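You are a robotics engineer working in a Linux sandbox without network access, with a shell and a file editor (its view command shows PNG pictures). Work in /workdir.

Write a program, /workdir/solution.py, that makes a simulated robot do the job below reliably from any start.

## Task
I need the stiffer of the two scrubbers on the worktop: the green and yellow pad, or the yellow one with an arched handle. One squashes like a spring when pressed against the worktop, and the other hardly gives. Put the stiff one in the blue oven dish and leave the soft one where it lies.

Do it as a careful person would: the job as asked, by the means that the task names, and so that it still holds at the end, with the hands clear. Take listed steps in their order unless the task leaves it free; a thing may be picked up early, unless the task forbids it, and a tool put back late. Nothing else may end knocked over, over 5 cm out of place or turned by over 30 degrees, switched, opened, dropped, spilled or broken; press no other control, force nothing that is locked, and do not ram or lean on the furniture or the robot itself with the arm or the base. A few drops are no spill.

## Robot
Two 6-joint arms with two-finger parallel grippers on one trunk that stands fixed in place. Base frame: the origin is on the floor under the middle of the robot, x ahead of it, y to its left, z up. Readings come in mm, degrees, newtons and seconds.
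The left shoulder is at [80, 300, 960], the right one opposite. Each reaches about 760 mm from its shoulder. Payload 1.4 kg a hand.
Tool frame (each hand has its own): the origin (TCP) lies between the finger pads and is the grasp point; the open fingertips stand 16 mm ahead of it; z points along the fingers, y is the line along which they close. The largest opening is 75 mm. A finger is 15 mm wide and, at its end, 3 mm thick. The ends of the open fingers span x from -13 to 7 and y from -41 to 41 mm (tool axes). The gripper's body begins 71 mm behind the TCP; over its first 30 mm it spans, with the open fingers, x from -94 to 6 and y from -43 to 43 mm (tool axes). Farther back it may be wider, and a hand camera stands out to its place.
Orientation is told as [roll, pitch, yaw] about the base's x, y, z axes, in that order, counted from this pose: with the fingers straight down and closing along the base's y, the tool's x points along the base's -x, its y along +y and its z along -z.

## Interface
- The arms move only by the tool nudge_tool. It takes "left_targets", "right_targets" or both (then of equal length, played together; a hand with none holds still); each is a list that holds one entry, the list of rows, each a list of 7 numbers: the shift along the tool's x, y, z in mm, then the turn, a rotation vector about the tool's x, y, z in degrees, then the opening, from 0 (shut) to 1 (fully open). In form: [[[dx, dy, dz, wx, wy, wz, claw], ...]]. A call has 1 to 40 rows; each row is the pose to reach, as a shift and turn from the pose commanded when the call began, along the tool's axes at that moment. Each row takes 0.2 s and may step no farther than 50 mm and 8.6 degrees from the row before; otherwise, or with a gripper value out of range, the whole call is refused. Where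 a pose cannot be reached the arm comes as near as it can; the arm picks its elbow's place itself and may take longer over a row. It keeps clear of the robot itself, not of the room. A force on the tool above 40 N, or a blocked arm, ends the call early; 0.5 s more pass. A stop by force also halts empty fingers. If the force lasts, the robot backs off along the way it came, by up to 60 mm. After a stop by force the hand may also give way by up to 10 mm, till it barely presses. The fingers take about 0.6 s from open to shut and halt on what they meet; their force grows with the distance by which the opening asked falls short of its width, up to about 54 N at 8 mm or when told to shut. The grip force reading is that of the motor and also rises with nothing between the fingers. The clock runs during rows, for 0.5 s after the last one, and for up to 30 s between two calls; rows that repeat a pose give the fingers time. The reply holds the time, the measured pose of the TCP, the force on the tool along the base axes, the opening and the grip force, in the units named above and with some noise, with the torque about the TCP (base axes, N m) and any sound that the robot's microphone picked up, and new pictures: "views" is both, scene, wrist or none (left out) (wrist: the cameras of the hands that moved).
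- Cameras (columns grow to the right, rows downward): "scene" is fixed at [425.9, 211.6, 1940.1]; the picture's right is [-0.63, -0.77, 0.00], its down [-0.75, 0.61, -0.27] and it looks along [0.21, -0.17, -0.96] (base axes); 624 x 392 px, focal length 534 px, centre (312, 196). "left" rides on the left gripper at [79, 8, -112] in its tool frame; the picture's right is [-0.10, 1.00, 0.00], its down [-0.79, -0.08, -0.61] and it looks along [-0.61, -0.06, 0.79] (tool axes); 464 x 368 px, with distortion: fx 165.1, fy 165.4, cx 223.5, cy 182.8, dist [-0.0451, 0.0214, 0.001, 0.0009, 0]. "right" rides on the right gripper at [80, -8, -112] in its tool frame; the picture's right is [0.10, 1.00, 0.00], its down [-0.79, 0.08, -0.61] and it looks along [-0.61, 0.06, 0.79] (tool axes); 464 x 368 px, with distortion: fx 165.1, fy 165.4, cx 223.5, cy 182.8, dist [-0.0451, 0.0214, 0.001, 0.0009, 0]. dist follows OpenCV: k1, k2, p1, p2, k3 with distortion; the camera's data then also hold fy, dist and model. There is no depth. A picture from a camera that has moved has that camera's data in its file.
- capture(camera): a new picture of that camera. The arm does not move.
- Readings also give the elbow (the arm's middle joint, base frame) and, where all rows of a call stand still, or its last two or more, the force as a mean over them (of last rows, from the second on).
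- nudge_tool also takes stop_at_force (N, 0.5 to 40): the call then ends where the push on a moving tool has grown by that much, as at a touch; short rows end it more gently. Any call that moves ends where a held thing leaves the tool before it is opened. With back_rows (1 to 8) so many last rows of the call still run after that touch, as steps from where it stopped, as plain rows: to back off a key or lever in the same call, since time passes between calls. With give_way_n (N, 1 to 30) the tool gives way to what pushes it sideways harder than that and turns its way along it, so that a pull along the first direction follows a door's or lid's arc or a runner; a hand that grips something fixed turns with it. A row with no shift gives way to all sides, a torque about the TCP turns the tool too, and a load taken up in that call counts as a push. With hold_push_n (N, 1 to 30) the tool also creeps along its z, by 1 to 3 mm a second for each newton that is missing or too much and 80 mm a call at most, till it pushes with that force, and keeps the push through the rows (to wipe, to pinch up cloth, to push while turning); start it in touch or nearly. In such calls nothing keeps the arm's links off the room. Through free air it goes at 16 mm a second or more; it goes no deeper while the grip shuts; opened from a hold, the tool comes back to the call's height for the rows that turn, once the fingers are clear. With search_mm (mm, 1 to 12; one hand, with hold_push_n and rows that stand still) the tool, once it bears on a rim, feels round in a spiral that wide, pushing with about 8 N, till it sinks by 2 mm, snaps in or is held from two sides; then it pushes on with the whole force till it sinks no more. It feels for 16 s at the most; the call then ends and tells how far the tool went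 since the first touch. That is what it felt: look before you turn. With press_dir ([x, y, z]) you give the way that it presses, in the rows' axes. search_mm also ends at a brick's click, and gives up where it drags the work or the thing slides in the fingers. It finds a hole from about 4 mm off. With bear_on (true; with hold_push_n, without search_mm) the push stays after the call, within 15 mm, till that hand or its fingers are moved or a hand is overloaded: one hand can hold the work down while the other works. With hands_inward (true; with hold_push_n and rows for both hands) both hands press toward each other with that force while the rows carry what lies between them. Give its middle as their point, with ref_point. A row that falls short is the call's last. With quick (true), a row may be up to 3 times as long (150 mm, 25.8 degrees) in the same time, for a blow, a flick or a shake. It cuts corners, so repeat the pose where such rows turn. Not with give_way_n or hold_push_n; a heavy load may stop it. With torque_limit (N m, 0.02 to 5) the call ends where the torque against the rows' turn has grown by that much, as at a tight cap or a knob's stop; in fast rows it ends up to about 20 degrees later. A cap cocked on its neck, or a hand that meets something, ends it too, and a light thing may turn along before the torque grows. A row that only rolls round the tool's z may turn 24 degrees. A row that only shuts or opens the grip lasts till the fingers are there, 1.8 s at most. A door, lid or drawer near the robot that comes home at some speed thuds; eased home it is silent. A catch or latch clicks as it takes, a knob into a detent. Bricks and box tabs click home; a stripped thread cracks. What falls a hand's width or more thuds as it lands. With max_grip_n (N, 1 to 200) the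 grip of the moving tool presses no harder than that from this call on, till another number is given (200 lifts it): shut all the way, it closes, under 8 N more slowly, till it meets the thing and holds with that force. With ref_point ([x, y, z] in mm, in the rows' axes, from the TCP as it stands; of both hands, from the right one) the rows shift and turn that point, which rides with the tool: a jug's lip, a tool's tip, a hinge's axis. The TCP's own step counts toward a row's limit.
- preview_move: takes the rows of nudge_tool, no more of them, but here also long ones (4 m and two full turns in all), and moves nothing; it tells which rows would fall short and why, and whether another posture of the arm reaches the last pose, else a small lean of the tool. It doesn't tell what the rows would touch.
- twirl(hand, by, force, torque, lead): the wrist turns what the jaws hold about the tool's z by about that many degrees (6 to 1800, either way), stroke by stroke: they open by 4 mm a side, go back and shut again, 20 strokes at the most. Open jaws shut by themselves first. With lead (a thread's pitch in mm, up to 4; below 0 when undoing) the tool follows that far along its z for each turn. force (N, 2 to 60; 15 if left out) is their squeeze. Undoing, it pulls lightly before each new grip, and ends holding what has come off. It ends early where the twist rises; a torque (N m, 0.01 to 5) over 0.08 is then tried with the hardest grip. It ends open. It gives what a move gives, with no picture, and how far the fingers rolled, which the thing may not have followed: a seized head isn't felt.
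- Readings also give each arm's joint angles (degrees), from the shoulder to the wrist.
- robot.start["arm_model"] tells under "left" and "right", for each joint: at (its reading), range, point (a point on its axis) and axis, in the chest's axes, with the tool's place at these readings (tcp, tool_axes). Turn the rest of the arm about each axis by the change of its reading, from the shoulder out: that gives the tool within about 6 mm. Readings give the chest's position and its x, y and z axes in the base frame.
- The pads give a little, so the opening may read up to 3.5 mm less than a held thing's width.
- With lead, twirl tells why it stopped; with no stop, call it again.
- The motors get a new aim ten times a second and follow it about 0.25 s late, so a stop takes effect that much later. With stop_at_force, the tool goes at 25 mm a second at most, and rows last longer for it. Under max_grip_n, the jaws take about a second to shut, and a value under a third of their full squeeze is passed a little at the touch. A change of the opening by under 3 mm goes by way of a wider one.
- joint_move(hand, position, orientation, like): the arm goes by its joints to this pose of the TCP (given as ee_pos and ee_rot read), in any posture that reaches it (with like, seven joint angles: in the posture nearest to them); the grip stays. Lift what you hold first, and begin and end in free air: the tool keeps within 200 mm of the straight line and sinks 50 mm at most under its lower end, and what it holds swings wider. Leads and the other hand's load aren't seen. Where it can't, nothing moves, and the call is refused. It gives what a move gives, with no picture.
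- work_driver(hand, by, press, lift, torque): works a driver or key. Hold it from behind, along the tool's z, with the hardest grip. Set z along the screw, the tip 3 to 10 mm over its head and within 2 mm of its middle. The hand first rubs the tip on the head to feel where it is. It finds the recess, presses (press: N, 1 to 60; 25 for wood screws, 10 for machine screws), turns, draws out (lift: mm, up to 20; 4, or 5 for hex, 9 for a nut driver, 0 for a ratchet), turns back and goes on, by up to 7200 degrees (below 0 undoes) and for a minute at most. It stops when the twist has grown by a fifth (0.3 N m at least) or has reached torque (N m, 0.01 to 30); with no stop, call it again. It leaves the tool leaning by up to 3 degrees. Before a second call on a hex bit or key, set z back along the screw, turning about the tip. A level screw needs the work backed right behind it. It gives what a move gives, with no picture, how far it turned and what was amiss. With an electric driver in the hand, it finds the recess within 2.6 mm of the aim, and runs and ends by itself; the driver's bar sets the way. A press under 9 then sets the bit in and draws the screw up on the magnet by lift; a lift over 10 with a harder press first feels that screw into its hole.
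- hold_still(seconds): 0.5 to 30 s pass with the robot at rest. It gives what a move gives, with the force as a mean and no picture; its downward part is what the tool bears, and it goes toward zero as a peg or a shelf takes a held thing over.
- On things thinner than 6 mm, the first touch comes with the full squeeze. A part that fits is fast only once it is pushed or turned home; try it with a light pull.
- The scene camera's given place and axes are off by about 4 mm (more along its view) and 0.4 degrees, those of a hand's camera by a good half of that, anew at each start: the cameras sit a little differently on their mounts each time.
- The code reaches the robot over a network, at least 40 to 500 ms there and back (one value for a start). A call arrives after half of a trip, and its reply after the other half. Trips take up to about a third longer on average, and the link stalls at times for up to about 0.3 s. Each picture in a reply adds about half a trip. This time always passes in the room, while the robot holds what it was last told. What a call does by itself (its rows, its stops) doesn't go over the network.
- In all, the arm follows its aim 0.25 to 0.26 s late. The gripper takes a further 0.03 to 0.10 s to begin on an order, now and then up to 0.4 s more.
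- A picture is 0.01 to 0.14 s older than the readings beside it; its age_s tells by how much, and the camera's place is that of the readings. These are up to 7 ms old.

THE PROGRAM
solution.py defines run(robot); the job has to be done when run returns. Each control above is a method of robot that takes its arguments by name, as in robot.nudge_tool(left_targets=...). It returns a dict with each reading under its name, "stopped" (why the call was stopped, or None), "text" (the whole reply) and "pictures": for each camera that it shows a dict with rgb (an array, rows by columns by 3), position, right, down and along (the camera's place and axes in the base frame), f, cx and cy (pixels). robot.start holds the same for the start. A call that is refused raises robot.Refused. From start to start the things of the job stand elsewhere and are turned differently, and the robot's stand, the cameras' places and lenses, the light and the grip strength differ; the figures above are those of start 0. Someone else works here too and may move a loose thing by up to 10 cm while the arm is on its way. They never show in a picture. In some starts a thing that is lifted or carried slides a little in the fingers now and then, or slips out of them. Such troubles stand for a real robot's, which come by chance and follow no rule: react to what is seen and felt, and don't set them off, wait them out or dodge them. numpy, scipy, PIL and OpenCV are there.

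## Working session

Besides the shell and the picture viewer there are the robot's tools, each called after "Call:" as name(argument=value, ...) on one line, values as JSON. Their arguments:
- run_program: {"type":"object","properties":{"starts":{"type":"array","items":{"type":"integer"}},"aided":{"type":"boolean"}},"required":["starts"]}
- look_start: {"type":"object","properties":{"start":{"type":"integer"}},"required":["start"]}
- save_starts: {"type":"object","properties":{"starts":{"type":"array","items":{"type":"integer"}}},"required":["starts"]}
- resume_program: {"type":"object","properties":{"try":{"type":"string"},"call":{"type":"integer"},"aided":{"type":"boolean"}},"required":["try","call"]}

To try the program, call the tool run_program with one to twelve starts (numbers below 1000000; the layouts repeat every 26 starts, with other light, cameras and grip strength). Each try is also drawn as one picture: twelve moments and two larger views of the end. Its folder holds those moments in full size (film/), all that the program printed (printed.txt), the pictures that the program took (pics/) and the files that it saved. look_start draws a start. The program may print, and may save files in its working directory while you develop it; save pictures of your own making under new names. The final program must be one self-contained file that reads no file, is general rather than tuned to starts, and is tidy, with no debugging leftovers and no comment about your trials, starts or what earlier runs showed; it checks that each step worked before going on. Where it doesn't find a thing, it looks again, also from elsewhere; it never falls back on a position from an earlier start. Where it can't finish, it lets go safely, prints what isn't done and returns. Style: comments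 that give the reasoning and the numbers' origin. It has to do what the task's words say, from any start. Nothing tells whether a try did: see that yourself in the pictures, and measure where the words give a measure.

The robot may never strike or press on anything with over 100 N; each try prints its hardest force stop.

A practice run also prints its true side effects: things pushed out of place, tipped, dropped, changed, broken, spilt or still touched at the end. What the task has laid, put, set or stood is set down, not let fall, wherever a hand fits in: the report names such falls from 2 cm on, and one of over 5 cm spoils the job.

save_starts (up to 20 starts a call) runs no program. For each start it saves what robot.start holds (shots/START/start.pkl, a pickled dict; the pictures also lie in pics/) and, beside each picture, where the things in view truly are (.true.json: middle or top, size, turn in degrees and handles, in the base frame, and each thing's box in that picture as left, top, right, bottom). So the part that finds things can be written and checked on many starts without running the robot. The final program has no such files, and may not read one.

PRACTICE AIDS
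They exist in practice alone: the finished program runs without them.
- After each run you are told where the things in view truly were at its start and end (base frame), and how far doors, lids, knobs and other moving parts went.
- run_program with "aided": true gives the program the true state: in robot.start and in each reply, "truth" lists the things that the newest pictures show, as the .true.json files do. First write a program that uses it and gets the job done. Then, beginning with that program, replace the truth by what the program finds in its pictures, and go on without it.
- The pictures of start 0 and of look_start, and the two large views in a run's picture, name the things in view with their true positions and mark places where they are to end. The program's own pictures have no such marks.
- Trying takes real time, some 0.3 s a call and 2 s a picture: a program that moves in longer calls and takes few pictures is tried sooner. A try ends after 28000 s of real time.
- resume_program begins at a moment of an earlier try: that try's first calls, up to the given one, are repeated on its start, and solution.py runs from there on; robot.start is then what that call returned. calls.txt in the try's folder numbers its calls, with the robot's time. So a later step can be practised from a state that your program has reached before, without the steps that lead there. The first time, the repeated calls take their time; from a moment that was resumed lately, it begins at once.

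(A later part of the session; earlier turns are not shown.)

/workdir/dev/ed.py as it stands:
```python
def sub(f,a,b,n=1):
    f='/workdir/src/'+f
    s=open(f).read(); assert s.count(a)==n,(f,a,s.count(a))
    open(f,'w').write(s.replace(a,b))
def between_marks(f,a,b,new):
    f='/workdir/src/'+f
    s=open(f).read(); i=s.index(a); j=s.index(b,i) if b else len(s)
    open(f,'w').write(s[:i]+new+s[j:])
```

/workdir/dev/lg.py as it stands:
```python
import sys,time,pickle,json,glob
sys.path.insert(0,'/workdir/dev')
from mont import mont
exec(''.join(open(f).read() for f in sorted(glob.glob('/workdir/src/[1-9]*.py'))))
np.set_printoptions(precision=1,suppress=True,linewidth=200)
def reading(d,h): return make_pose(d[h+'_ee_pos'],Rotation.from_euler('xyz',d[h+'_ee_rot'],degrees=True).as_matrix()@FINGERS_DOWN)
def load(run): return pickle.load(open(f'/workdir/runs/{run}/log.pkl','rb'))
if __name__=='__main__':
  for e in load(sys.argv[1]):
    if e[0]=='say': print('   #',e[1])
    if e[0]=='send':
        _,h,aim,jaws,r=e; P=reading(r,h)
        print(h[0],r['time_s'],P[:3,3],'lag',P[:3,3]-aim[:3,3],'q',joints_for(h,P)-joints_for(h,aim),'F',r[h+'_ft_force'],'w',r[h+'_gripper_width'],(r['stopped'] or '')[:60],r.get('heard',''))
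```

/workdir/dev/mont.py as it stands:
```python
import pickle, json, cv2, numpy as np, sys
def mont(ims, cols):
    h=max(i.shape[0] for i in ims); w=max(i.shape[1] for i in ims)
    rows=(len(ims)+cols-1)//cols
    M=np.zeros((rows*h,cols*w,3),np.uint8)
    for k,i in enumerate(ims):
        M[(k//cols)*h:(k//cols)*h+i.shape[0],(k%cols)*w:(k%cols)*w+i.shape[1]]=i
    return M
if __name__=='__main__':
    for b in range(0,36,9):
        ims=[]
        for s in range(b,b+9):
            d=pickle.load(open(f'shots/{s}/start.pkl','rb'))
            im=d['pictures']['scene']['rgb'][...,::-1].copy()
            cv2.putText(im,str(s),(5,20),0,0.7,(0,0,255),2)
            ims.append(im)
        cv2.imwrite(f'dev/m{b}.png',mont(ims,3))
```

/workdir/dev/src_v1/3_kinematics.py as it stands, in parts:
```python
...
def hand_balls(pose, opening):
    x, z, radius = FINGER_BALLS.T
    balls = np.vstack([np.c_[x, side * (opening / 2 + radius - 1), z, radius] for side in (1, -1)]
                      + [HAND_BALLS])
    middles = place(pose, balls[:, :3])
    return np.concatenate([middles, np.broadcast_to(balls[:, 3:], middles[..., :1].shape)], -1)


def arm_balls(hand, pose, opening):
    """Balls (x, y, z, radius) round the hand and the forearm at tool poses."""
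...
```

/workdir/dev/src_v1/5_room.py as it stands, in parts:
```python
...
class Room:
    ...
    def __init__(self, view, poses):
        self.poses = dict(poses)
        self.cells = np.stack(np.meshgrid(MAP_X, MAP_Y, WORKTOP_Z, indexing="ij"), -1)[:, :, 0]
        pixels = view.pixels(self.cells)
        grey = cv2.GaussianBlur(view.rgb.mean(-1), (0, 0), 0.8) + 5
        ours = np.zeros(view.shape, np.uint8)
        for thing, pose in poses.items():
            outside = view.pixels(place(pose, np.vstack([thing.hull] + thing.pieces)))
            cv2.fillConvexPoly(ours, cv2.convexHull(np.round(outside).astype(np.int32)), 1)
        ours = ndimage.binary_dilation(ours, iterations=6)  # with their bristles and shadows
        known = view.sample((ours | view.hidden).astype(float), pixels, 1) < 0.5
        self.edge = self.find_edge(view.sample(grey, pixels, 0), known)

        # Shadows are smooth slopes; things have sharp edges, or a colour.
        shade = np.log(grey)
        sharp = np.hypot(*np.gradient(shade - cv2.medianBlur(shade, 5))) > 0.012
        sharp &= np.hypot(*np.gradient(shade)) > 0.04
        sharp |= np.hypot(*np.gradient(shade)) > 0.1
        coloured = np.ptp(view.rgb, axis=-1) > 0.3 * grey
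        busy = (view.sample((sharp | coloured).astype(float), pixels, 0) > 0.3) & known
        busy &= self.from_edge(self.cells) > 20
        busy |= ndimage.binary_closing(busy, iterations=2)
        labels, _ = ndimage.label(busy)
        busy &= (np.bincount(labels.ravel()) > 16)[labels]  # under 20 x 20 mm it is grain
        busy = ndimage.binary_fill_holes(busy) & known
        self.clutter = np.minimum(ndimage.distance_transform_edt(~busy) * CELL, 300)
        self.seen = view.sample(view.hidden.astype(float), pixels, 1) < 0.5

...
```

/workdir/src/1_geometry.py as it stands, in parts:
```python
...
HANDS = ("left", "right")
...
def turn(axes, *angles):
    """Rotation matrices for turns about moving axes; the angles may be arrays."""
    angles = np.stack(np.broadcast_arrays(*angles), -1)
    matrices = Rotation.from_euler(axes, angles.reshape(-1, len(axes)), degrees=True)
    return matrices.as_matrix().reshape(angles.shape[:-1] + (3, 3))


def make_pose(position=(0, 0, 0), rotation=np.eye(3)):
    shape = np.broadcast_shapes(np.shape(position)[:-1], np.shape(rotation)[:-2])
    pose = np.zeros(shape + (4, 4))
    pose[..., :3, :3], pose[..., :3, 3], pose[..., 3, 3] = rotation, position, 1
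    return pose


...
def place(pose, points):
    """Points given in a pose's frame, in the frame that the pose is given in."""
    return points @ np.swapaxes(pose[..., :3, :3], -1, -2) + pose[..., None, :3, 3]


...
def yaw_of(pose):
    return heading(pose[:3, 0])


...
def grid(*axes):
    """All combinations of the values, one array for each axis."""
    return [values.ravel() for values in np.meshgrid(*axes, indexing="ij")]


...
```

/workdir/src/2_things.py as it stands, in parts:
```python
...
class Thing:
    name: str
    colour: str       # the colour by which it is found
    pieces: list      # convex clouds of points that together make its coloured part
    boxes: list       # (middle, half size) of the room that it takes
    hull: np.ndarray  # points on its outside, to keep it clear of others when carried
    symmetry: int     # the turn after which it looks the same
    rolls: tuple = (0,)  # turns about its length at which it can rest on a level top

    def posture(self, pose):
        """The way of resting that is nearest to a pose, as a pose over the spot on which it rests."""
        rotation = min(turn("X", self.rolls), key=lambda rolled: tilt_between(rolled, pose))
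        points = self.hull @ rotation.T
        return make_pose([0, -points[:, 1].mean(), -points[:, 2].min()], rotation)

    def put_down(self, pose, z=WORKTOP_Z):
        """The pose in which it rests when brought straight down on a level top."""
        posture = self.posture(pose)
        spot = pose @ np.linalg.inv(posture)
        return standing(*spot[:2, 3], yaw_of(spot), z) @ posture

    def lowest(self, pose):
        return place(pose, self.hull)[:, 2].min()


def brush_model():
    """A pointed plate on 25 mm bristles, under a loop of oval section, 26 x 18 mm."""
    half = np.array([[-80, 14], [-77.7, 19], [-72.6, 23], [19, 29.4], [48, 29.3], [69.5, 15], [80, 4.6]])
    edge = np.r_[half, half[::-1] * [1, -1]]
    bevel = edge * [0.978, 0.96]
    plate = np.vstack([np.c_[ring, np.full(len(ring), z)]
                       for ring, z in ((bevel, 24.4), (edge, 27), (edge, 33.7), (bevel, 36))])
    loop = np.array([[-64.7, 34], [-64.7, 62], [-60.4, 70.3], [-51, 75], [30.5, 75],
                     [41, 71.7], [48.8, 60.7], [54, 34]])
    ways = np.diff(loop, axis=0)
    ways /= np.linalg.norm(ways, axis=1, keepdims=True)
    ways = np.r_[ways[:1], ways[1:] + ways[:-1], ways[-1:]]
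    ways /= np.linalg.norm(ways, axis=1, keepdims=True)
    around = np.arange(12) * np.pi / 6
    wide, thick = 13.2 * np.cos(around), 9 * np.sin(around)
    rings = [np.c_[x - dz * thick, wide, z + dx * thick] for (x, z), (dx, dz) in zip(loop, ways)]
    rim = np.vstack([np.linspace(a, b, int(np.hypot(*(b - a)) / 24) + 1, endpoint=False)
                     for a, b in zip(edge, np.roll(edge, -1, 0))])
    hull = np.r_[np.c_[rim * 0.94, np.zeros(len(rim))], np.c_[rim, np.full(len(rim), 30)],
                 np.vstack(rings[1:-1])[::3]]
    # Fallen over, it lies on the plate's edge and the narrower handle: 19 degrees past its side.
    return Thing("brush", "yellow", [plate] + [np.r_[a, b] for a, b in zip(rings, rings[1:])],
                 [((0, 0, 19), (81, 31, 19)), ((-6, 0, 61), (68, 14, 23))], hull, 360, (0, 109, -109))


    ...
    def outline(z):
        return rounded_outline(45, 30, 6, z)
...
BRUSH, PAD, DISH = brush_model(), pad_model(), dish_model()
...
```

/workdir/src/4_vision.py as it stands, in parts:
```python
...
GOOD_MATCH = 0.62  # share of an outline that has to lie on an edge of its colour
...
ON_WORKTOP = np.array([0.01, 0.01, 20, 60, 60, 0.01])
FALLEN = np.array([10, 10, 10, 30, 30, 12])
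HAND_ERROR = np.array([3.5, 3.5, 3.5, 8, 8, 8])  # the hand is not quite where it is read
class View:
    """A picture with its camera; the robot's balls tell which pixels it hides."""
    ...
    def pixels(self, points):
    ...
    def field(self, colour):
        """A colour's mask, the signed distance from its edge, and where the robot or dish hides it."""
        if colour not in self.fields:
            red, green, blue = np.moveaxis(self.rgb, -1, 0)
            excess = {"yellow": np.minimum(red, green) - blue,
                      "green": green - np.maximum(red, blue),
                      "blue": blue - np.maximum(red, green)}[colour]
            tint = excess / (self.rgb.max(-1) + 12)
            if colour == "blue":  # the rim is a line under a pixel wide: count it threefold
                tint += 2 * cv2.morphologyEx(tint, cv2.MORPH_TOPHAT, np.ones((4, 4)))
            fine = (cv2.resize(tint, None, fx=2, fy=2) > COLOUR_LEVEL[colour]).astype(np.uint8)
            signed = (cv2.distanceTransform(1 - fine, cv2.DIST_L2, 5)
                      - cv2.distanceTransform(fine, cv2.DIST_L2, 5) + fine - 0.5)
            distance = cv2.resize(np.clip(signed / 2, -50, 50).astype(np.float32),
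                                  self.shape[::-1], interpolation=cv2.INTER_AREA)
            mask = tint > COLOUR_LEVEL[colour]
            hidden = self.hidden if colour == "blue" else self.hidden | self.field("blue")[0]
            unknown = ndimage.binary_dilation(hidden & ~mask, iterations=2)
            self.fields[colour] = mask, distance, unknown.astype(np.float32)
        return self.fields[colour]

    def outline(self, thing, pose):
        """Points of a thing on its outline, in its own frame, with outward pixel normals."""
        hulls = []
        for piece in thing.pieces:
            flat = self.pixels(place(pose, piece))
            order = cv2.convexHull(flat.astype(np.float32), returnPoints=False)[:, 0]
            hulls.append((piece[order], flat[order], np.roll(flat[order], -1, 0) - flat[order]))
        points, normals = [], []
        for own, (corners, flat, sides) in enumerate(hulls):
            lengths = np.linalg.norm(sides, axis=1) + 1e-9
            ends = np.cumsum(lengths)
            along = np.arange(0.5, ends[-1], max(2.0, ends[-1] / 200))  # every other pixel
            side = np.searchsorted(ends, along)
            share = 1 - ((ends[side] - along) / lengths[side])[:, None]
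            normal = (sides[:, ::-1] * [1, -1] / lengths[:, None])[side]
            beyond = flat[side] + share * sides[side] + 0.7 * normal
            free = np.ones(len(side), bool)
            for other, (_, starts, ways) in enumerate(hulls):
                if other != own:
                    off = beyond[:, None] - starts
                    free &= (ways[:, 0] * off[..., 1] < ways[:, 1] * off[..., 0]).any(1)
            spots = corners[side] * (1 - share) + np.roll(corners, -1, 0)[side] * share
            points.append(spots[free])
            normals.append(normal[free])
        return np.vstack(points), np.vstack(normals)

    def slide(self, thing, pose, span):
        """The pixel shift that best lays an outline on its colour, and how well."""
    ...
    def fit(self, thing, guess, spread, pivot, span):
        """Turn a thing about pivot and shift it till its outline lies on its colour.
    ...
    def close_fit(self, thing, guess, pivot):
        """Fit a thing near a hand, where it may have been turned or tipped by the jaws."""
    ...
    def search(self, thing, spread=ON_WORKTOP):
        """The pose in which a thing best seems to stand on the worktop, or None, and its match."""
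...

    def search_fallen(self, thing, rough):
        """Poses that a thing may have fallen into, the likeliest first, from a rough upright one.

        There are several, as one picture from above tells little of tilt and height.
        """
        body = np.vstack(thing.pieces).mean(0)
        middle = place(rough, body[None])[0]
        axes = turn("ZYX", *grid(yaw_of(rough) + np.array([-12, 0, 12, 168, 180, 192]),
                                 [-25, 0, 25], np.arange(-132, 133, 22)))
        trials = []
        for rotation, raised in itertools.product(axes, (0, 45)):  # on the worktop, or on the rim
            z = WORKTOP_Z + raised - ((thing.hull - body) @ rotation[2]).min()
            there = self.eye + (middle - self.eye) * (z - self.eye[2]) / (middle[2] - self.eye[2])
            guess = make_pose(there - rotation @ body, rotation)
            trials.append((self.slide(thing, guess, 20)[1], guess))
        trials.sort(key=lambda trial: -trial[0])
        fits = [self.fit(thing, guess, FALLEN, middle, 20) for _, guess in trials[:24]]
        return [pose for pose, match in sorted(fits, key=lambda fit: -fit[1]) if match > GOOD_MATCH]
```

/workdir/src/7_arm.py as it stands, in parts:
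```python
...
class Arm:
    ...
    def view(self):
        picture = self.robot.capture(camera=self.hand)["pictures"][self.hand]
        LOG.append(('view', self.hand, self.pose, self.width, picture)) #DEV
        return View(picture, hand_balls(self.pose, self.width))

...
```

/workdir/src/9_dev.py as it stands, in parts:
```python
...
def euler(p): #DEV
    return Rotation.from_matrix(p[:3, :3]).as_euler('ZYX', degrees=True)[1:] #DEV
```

View /workdir/dev/a.png

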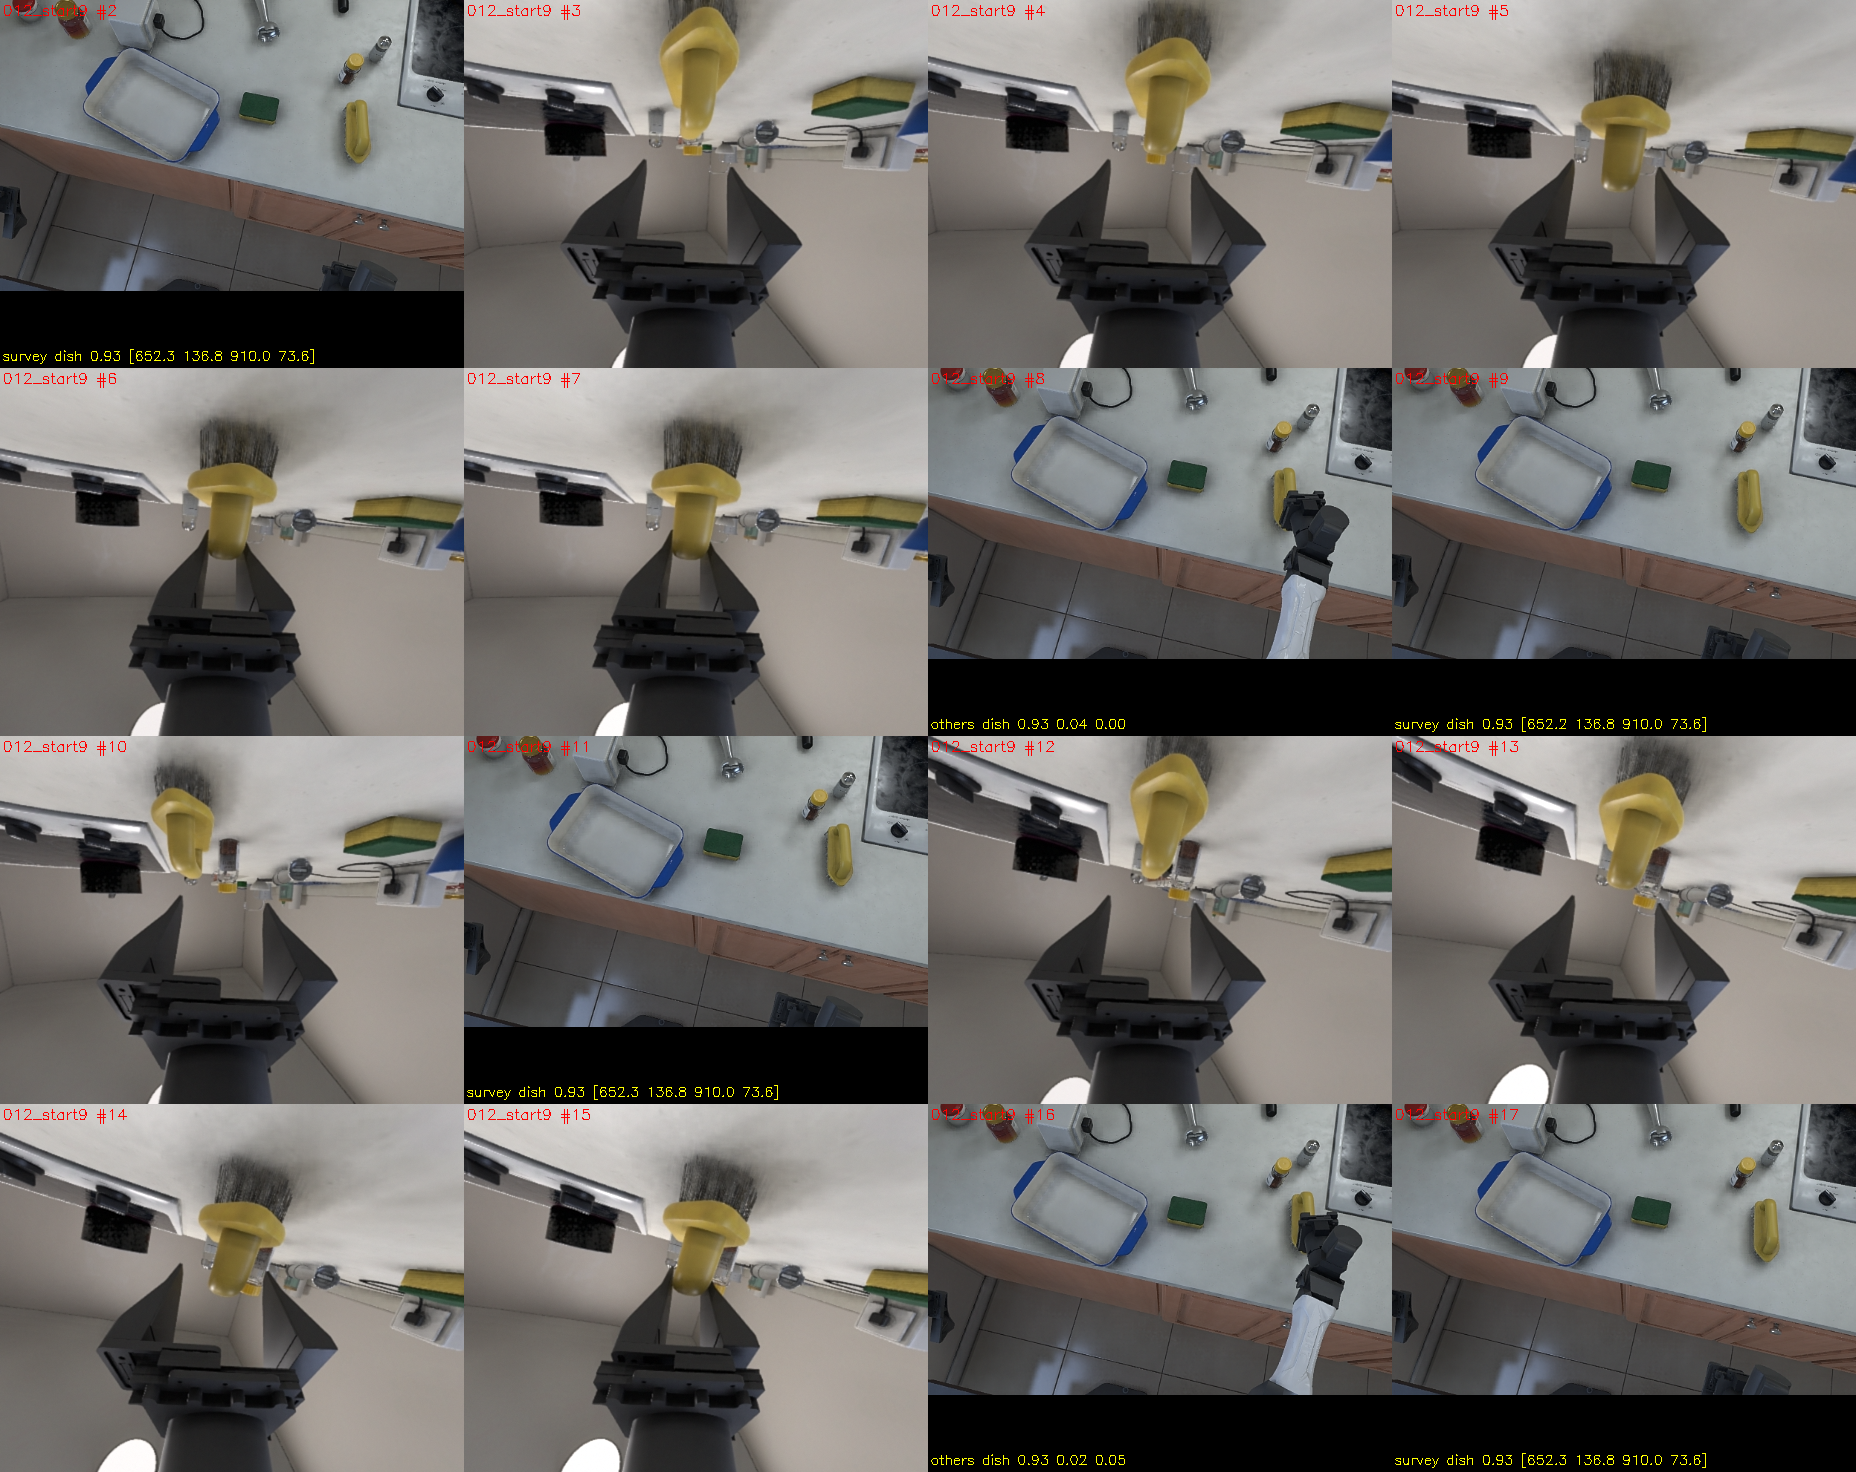

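```bash
cd /workdir && cat > dev/vc.py <<'E'
# close looks: scene crop with settled pose, hand view with fit.  args run[:k]
import sys; sys.path.insert(0,'/workdir/dev')
from lg import *
def draw(v,pic,pose,crop=None,sc=1):
    im=np.ascontiguousarray(np.asarray(pic['rgb'])[...,::-1]); im=cv2.resize(im,None,fx=3,fy=3,interpolation=cv2.INTER_CUBIC)
    pts,_=v.outline(BRUSH,pose); px=(v.pixels(place(pose,pts))+.5)*3
    for p in px: cv2.circle(im,tuple(np.round(p).astype(int)),1,(0,0,255),-1)
    c=np.clip(px.mean(0),0,im.shape[1::-1]); return cv2.resize(cv2.getRectSubPix(im,(crop,crop),tuple(map(float,c))),(380,380))
def cases(run):
    L=load(run); sc=None; out=[]
    for i,e in enumerate(L):
        if e[0]=='scene': sc=e
        if e[0]=='view': vw=e
        if e[0]=='fit' and isinstance(e[2],list): out.append((sc,vw,e))
    return out
def views(sc,vw):
    return View(sc[2],np.vstack([arm_balls(h,*sc[1][h]) for h in HANDS])), View(vw[4],hand_balls(vw[2],vw[3]))
if __name__=='__main__':
  ims=[]
  for a in sys.argv[1:]:
    run,_,k=a.partition(':'); sc,vw,e=cases(run)[int(k or 0)]; S,H=views(sc,vw)
    a1=draw(S,sc[2],e[2][0],380); a2=draw(H,vw[4],e[3],800)
    cv2.putText(a1,a,(2,15),0,.5,(0,0,255)); cv2.putText(a2,f'{e[4]:.2f} {euler(e[3])}',(2,15),0,.5,(0,0,255)); ims+=[a1,a2]
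  cv2.imwrite('/workdir/dev/a.png',mont(ims,4))
E
grep -c closely runs/012_*/say.txt; for s in 5 7 19; do echo == $s; sed -n '/FORCED/,$p' runs/012_start$s/say.txt | grep -v "survey pad\|survey dish\|others\|cheapest\|^press" | cut -c1-135 | head -9; done; python3 dev/vc.py 012_start5 012_start7 012_start9 012_start16 012_start19
```

```text
runs/012_start16/say.txt:1
runs/012_start19/say.txt:1
runs/012_start2/say.txt:1
runs/012_start5/say.txt:1
runs/012_start7/say.txt:12
runs/012_start9/say.txt:8
== 5
SETBACK FORCED DROP
survey brush 0.76 [559.6 11.9 910.0 -109.5]
closely brush 0.88 [553.6 6.8 937.4 -110.2] [-25.0 12.6] 902.97
settled brush 0.97 [559.8 -10.4 937.4 -111.1] [-25.0 12.6]
pick l c0.8 s-8 t37 b10 w0
sight brush 0.87 [555.8 -5.0 947.5 -110.2] [1.0 -3.3 11.6] [-3.6 0.7 0.8]
sight brush 0.76 [560.6 -6.2 948.5 -110.0] [-0.1 5.1 0.4] [-0.3 -1.8 0.4]
sight brush 0.89 [566.3 -6.9 951.3 -110.6] [0.1 6.0 2.3] [0.9 -2.2 -0.2]
before shut [-1.9 -6.1 -1.5] [-0.1 -0.1 0.1]
== 7
SETBACK FORCED DROP
survey brush 0.88 [582.5 27.4 910.0 -118.8]
closely brush 0.92 [586.8 6.1 959.6 -116.4] [-32.2 11.2] 917.34
settled brush 0.99 [577.1 8.4 959.6 -120.0] [-32.2 11.2]
pick l c6.2 s42 t45 b20 w0
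sight brush 0.00 [577.1 8.4 959.6 -120.0] [-0.0 0.0 0.0] [-0.0 -0.0 -0.0]
SETBACK the brush is not where it was
survey brush 0.89 [582.5 27.4 910.0 -118.8]
closely brush 0.91 [586.4 6.0 959.5 -116.6] [-32.3 11.3] 917.12
== 19
SETBACK FORCED DROP
survey brush 0.81 [526.9 143.3 910.0 33.0]
closely brush 0.88 [559.3 110.1 957.5 -148.3] [-1.6 107.1] 921.12
settled brush 0.70 [555.5 110.7 947.6 -148.4] [-0.0 109.0]
```

View /workdir/dev/a.png

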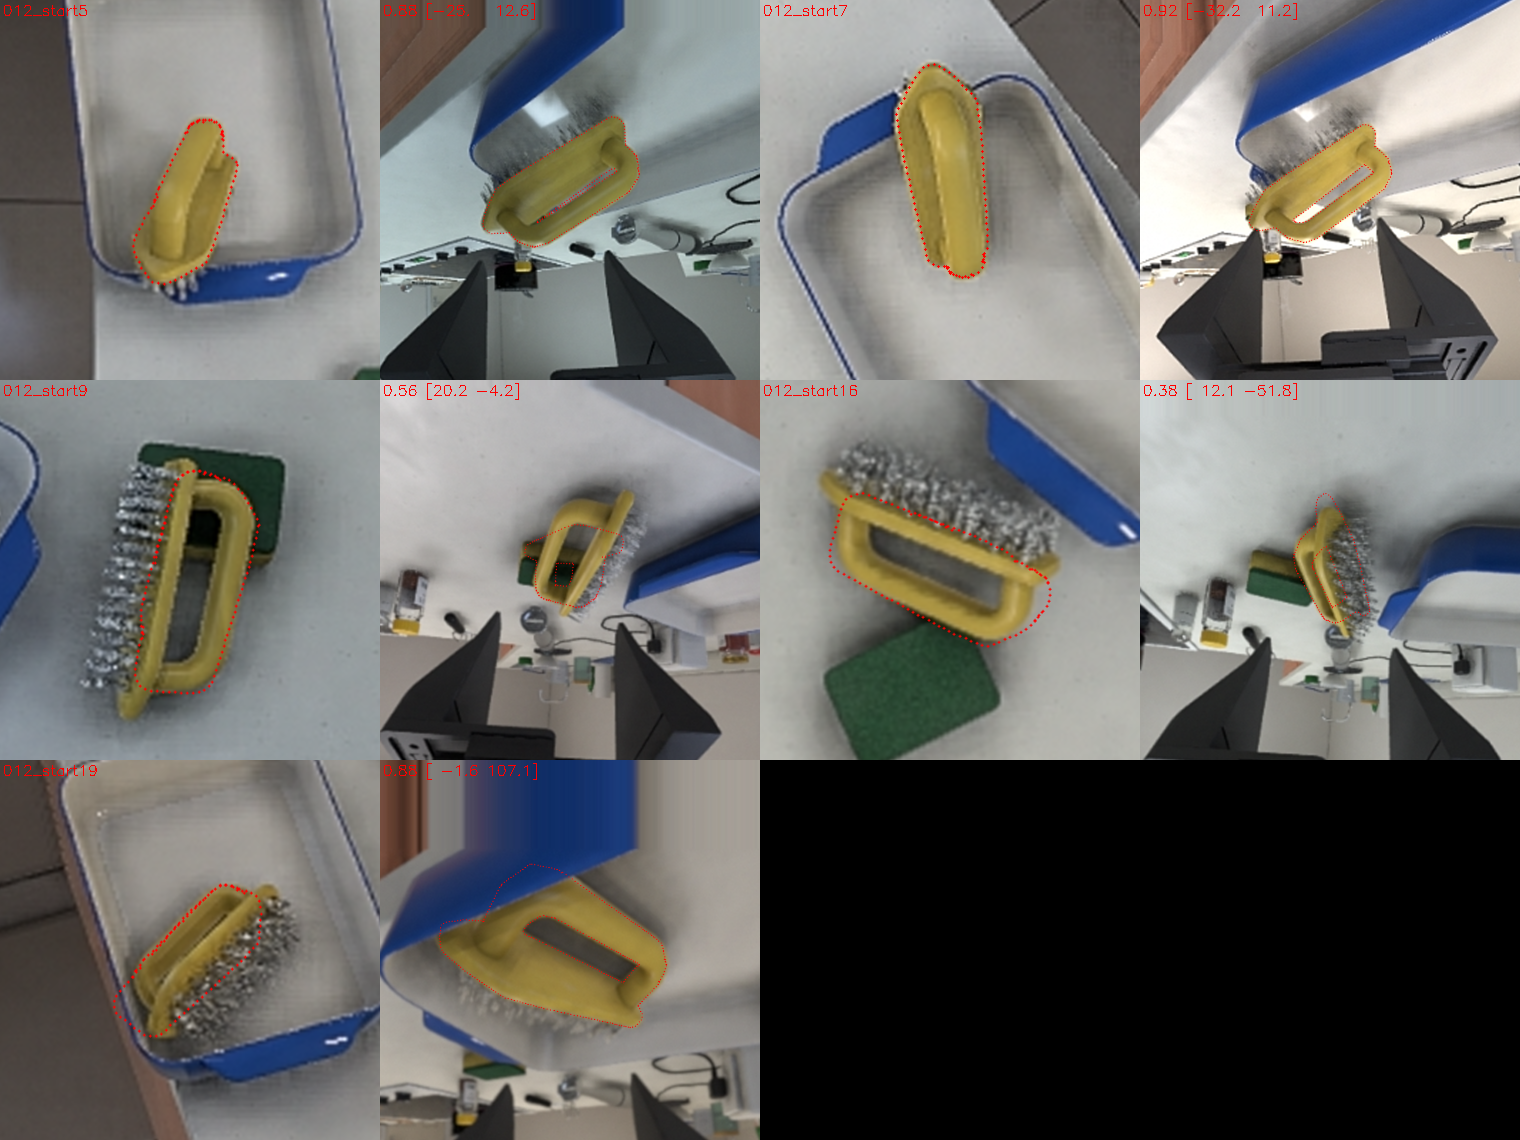

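```bash
cd /workdir && cat > /tmp/t.py <<'E'
import sys; sys.path.insert(0,'/workdir/dev')
from vc import *
ims=[]
for run in ('012_start9','012_start16','012_start19'):
    sc,vw,e=cases(run)[0]; S,H=views(sc,vw)
    m=dict(rgb=np.dstack([S.field('yellow')[0]*255,S.field('yellow')[2]*128,S.field('yellow')[0]*255]).astype(np.uint8))
    ims.append(draw(S,m,e[2][0],380))
L=load('012_start7'); k=[i for i,e in enumerate(L) if e[0]=='fit' and e[4]==0][0]
ims.append(cv2.resize(np.asarray(L[k-1][4]['rgb'])[...,::-1],(380,380)))
cv2.imwrite('/workdir/dev/a.png',mont(ims,4))
E
python3 /tmp/t.py
```

```text
(no output)
```

View /workdir/dev/a.png

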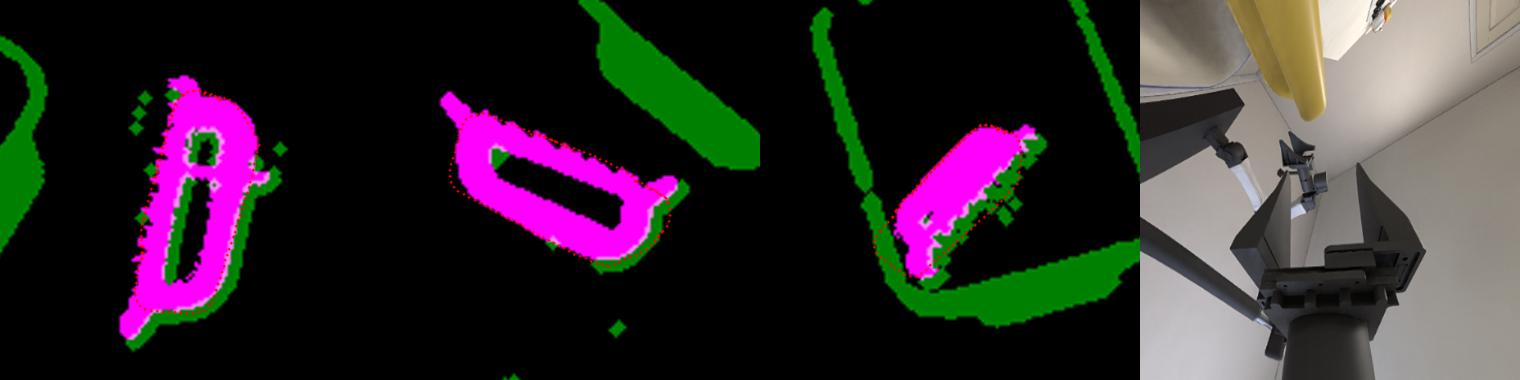

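```bash
cd /workdir && python3 - <<'E'
import sys; sys.path.insert(0,'/workdir/dev')
from ed import *
f='4_vision.py'
sub(f,'''            hidden = self.hidden if colour == "blue" else self.hidden | self.field("blue")[0]
''','''            hidden = self.hidden
            if colour != "blue":  # solid blue only: the lens gives yellow edges a blue fringe
                hidden = hidden | ndimage.binary_opening(self.field("blue")[0], np.ones((4, 4)))
''')
sub(f,'''            spots = corners[side] * (1 - share) + np.roll(corners, -1, 0)[side] * share
            points.append(spots[free])
            normals.append(normal[free])
        return np.vstack(points), np.vstack(normals)
''','''            spots = corners[side] * (1 - share) + np.roll(corners, -1, 0)[side] * share
            points.append(spots[free])
            normals.append(normal[free])
        return np.vstack(points), np.vstack(normals)
''')
between_marks(f,'        axes = turn("ZYX", *grid(yaw_of(rough)',None,'''        fits = []
        for end, pitch, roll in itertools.product((0, 180), (-25, 0, 25), (0, -40, 40, -85, 85, -110, 110)):
            axes = turn("ZYX", yaw_of(rough) + end + np.arange(-18, 19, 6), pitch, roll)
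            guess = max(make_pose(middle - axes @ body, axes), key=lambda pose: self.slide(thing, pose, 20)[1])
            fits.append(self.fit(thing, guess, FALLEN, middle, 20))
        return [pose for pose, match in sorted(fits, key=lambda fit: -fit[1]) if match > GOOD_MATCH]


''')
sub(f,'FALLEN = np.array([10, 10, 10, 30, 30, 12])','FALLEN = np.array([10, 10, 10, 30, 30, 30])')
E
cat > /tmp/t.py <<'E'
import sys; sys.path.insert(0,'/workdir/dev')
from vc import *
ims=[]
for run in sys.argv[1:]:
    sc,vw,e=cases(run)[0]; S,H=views(sc,vw); t0=time.time()
    p,m=S.search(BRUSH); G=S.search_fallen(BRUSH,p); t1=time.time()
    print(run,f'upright {m:.2f} n={len(G)} {t1-t0:.1f}s',[ (np.r_[yaw_of(g),euler(g),g[2,3]].round().tolist(),round(S.fit(BRUSH,g,ON_WORKTOP,g[:3,3],1)[1],2)) for g in G[:2]])
    middle=place(G[0],BRUSH.hull).mean(0)
    fits=[H.fit(BRUSH,g,FALLEN,middle,50) for g in G]
    pose,match=H.close_fit(BRUSH,max(fits,key=lambda f:f[1])[0],middle)
    print('    hand',round(match,2),pose[:3,3],np.r_[yaw_of(pose),euler(pose)],'low',round(BRUSH.lowest(pose)),f'{time.time()-t1:.1f}s',np.sort([f[1] for f in fits])[::-1][:6].round(2).tolist())
    ims+=[draw(S,sc[2],G[0],380),draw(H,vw[4],pose,800)]
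cv2.imwrite('/workdir/dev/a.png',mont(ims,4))
E
python3 /tmp/t.py 012_start2 012_start5 012_start7 012_start9 012_start16 012_start19 | sed 's/np.float64//g'
```

```text
012_start2 upright 0.79 n=20 2.0s [([141.0, -1.0, 0.0, 957.0], (0.98)), ([141.0, 1.0, -25.0, 961.0], (0.98))]
    hand 0.94 [593.7 148.9 965. ] [139.8  -1.3  -0.4] low 963 0.6s [0.94, 0.94, 0.94, 0.94, 0.93, 0.93]
012_start5 upright 0.72 n=14 1.9s [([-111.0, -27.0, 13.0, 936.0], (0.98)), ([-112.0, -27.0, 15.0, 932.0], (0.98))]
    hand 0.89 [550.8   7.4 936.8] [-110.9  -25.6    9.1] low 902 0.4s [0.89, 0.89, 0.89, 0.89, 0.81, 0.81]
012_start7 upright 0.88 n=20 1.9s [([-120.0, -28.0, 10.0, 950.0], (0.99)), ([-120.0, -28.0, 13.0, 950.0], (0.98))]
    hand 0.94 [586.3   6.1 959.5] [-116.1  -32.2   10.3] low 917 0.6s [0.94, 0.94, 0.94, 0.8, 0.79, 0.77]
012_start9 upright 0.69 n=30 2.1s [([-0.0, 13.0, -17.0, 926.0], (0.85)), ([-1.0, -19.0, 29.0, 880.0], (0.82))]
    hand 0.79 [654.6 -71.2 975.5] [-179.2   21.7 -107.4] low 923 1.1s [0.79, 0.79, 0.78, 0.78, 0.7, 0.69]
012_start16 upright 0.65 n=25 2.0s [([-147.0, 40.0, 14.0, 911.0], (0.81)), ([34.0, -45.0, -15.0, 911.0], (0.81))]
    hand 0.63 [ 679.3 -178.8  904.4] [ 14.3  31.7 -32.9] low 863 0.9s [0.66, 0.57, 0.51, 0.49, 0.49, 0.49]
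012_start19 upright 0.56 n=8 2.0s [([-137.0, -13.0, -34.0, 901.0], (0.66)), ([-132.0, -29.0, 132.0, 996.0], (0.63))]
    hand 0.9 [559.5 110.3 957.6] [-148.3   -1.7  106.9] low 921 0.3s [0.9, 0.33, 0.28, 0.25, 0.24, 0.23]
```

View /workdir/dev/a.png

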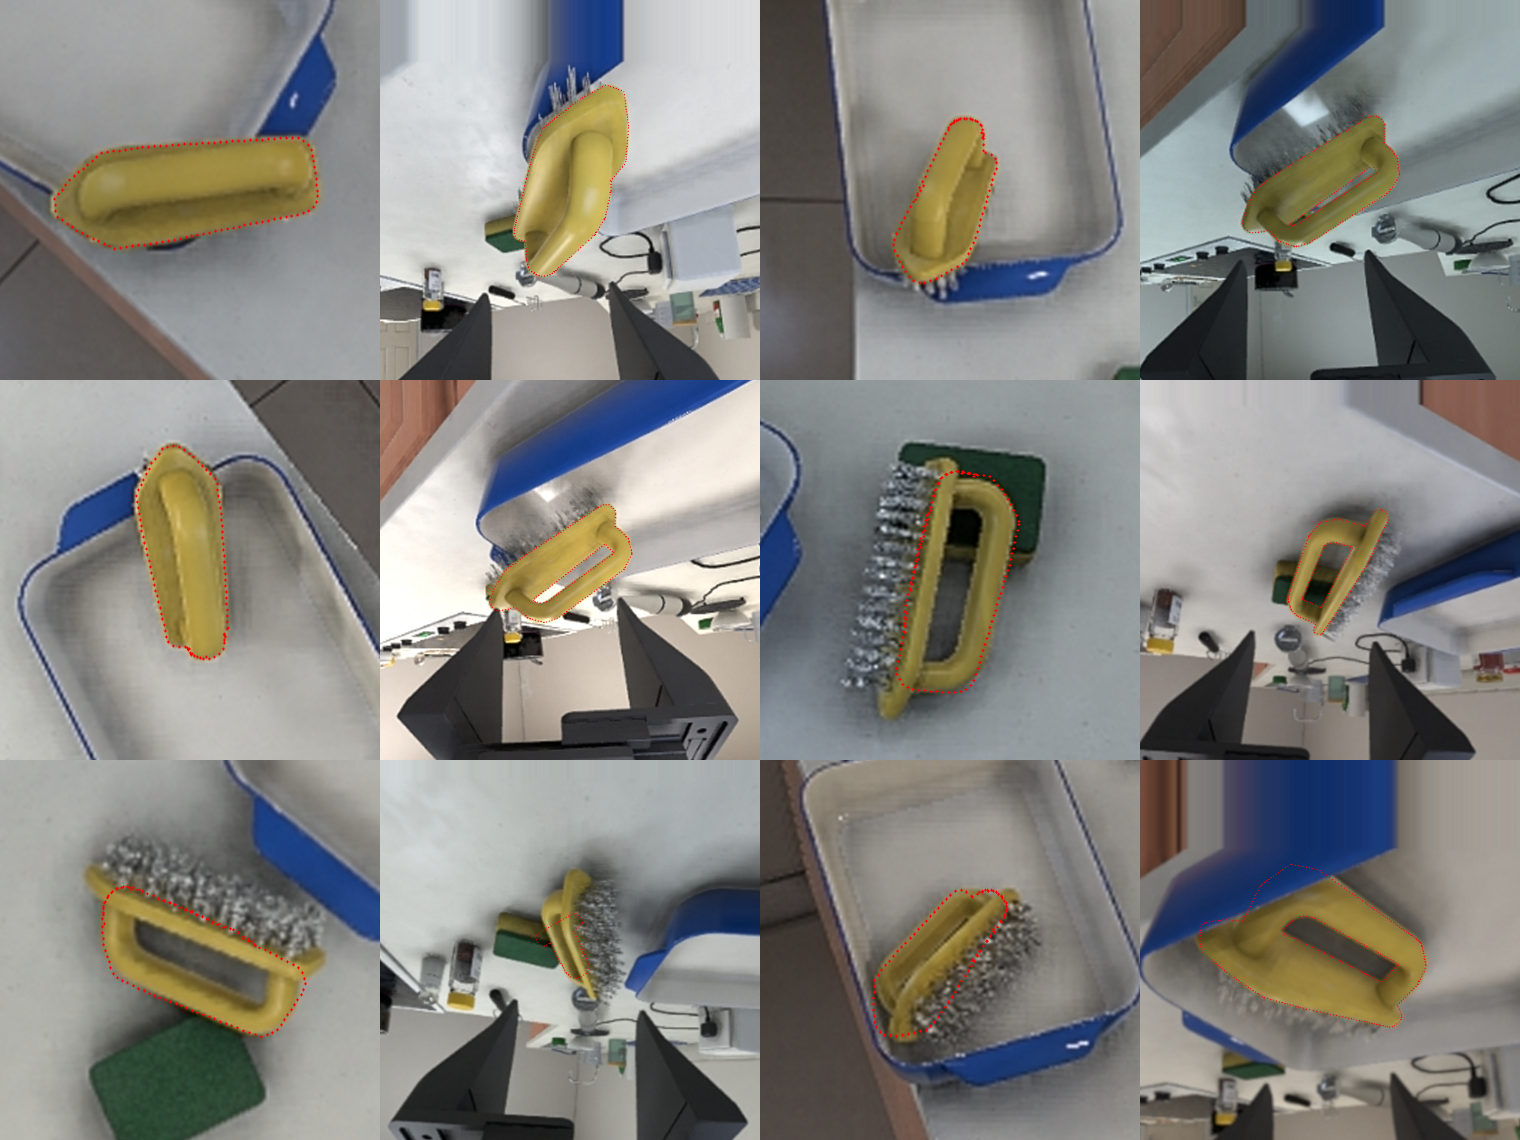

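```bash
cd /workdir && python3 - <<'E'
import sys; sys.path.insert(0,'/workdir/dev')
from ed import *
f='2_things.py'
sub(f,'''    rolls: tuple = (0,)  # turns about its length at which it can rest on a level top
''','''    rolls: tuple = (0,)  # turns about its length at which it can rest on a level top
    skirt: tuple = ()    # convex clouds that hide its coloured part when seen from below
''')
sub(f,'''    # Fallen over, it lies''','''    bristles = np.vstack([np.c_[edge * 0.94, np.full(len(edge), z)] for z in (0, 24)])
    # Fallen over, it lies''')
sub(f,'''(68, 14, 23))], hull, 360, (0, 109, -109))''','''(68, 14, 23))], hull, 360,
                 rolls=(0, 109, -109), skirt=(bristles,))''')
f='4_vision.py'
sub(f,'''        hulls = []
        for piece in thing.pieces:
''','''        from_below = (self.eye - pose[:3, 3]) @ pose[:3, 2] < 20
        hulls = []
        for piece in (*thing.pieces, *(thing.skirt if from_below else ())):
''')
sub(f,'''in enumerate(hulls):
            lengths''','''in enumerate(hulls[:len(thing.pieces)]):
            lengths''')
sub(f,'''    def outline(self, thing, pose):''','''    def covered(self, pose, clouds):
        """The pixels that convex clouds of points cover."""
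        shape = np.zeros(self.shape, np.uint8)
        for cloud in clouds:
            corners = np.round(self.pixels(place(pose, cloud))).astype(np.int32)
            cv2.fillConvexPoly(shape, cv2.convexHull(corners), 1)
        return shape > 0

    def outline(self, thing, pose):''')
sub(f,'''    def search_fallen(self''','''    def ranked(self, thing, fits):
        """The poses of the good fits; first those that also fill their patch of colour."""
        mask, _, unknown = self.field(thing.colour)
        labels = ndimage.label(mask)[0]

        def worth(fit):
            shape = self.covered(fit[0], thing.pieces) & (unknown == 0)
            patch = np.isin(labels, labels[shape & mask])
            return fit[1] * ((shape & patch).sum() / max((shape | patch).sum(), 1)) ** 2

        self.worth = worth #DEV
        return [pose for pose, match in sorted(fits, key=worth, reverse=True) if match > GOOD_MATCH]

    def search_fallen(self''')
sub(f,'''        return [pose for pose, match in sorted(fits, key=lambda fit: -fit[1]) if match > GOOD_MATCH]
''','''        return self.ranked(thing, fits)
''')
f='5_room.py'
between_marks(f,'        ours = np.zeros','        known = view','''        ours = np.any([view.covered(pose, [np.vstack([thing.hull, *thing.pieces])])
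                       for thing, pose in poses.items()], axis=0)
        ours = ndimage.binary_dilation(ours, iterations=6)  # with their bristles and shadows
''')
E
cat > dev/tfall.py <<'E'
import sys; sys.path.insert(0,'/workdir/dev')
from vc import *
ims=[]
def d(S,g): 
    m=S.fit(BRUSH,g,ON_WORKTOP,g[:3,3],1)[1]
    return str(np.r_[yaw_of(g),euler(g),g[2,3]].round().astype(int))+f' {m:.2f}/{S.worth((g,m)):.2f}'
for a in sys.argv[1:]:
    run,_,k=a.partition(':')
    sc,vw,e=cases(run)[int(k or 0)]; S,H=views(sc,vw); t0=time.time()
    p,m=S.search(BRUSH); G=S.search_fallen(BRUSH,p); t1=time.time()
    print(run,f'upright {m:.2f} n={len(G)} {t1-t0:.1f}s',*[d(S,g) for g in G[:3]])
    middle=place(G[0],BRUSH.hull).mean(0)
    P=H.ranked(BRUSH,[H.fit(BRUSH,H.fit(BRUSH,g,FALLEN,middle,50)[0],FALLEN,middle,1) for g in G])
    print('    hand',*[d(H,g) for g in P[:4]],f'{time.time()-t1:.1f}s')
    ims+=[draw(S,sc[2],G[0],380),draw(H,vw[4],(P+G)[0],800)]
cv2.imwrite('/workdir/dev/a.png',mont(ims,4))
E
python3 dev/tfall.py 012_start2 012_start5 012_start7 012_start9 012_start16 012_start19
```

```text
012_start2 upright 0.79 n=16 2.3s [141  -1   0 957] 0.98/0.91 [141   1 -25 961] 0.98/0.91 [143 -12   5 968] 0.97/0.89
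    hand [140  -1   0 965] 0.94/0.81 [140  -1   0 965] 0.94/0.81 [140  -1   0 965] 0.94/0.81 [140  -1   0 965] 0.94/0.81 1.1s
012_start5 upright 0.72 n=14 2.2s [-111  -27   13  936] 0.98/0.86 [-112  -27   15  932] 0.98/0.85 [-111  -25   13  923] 0.97/0.85
    hand [-111  -26    9  937] 0.89/0.81 [-111  -26    9  937] 0.89/0.81 [-111  -26    9  937] 0.89/0.81 [-111  -26    9  937] 0.89/0.81 0.9s
012_start7 upright 0.88 n=18 2.1s [-120  -28   10  950] 0.99/0.91 [-120  -28   13  950] 0.98/0.91 [-119  -13   11  927] 0.91/0.80
    hand [-116  -32   10  959] 0.94/0.84 [-116  -32   10  959] 0.94/0.84 [-116  -32   10  959] 0.94/0.84 [ 51  35 -19 953] 0.80/0.61 1.1s
012_start9 upright 0.69 n=35 2.3s [-180   14 -109  987] 0.87/0.43 [ 179   26 -110  985] 0.87/0.41 [  0  13 -17 926] 0.85/0.38
    hand [-179   22 -107  976] 0.79/0.53 [-179   22 -107  976] 0.79/0.53 [-179   22 -107  975] 0.79/0.52 [-179   22 -107  975] 0.79/0.52 1.9s
012_start16 upright 0.65 n=34 2.1s [-145   24 -115  982] 0.95/0.46 [-145   21 -114  970] 0.94/0.46 [-142   -1  -87  880] 0.67/0.37
    hand [-141   21   30  867] 0.70/0.24 [-141   22   30  866] 0.70/0.23 [-139   24   29  865] 0.69/0.23 [-145   20 -114  963] 0.80/0.20 1.8s
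012_start19 upright 0.56 n=14 2.1s [-137  -13  -34  901] 0.66/0.34 [-135  -29  -36  924] 0.65/0.33 [ 45  22  37 918] 0.63/0.33
    hand [-148   -2  107  958] 0.89/0.80 [-148   -2  107  958] 0.89/0.80 [ 27   9 -87 944] 0.78/0.49 1.0s
```

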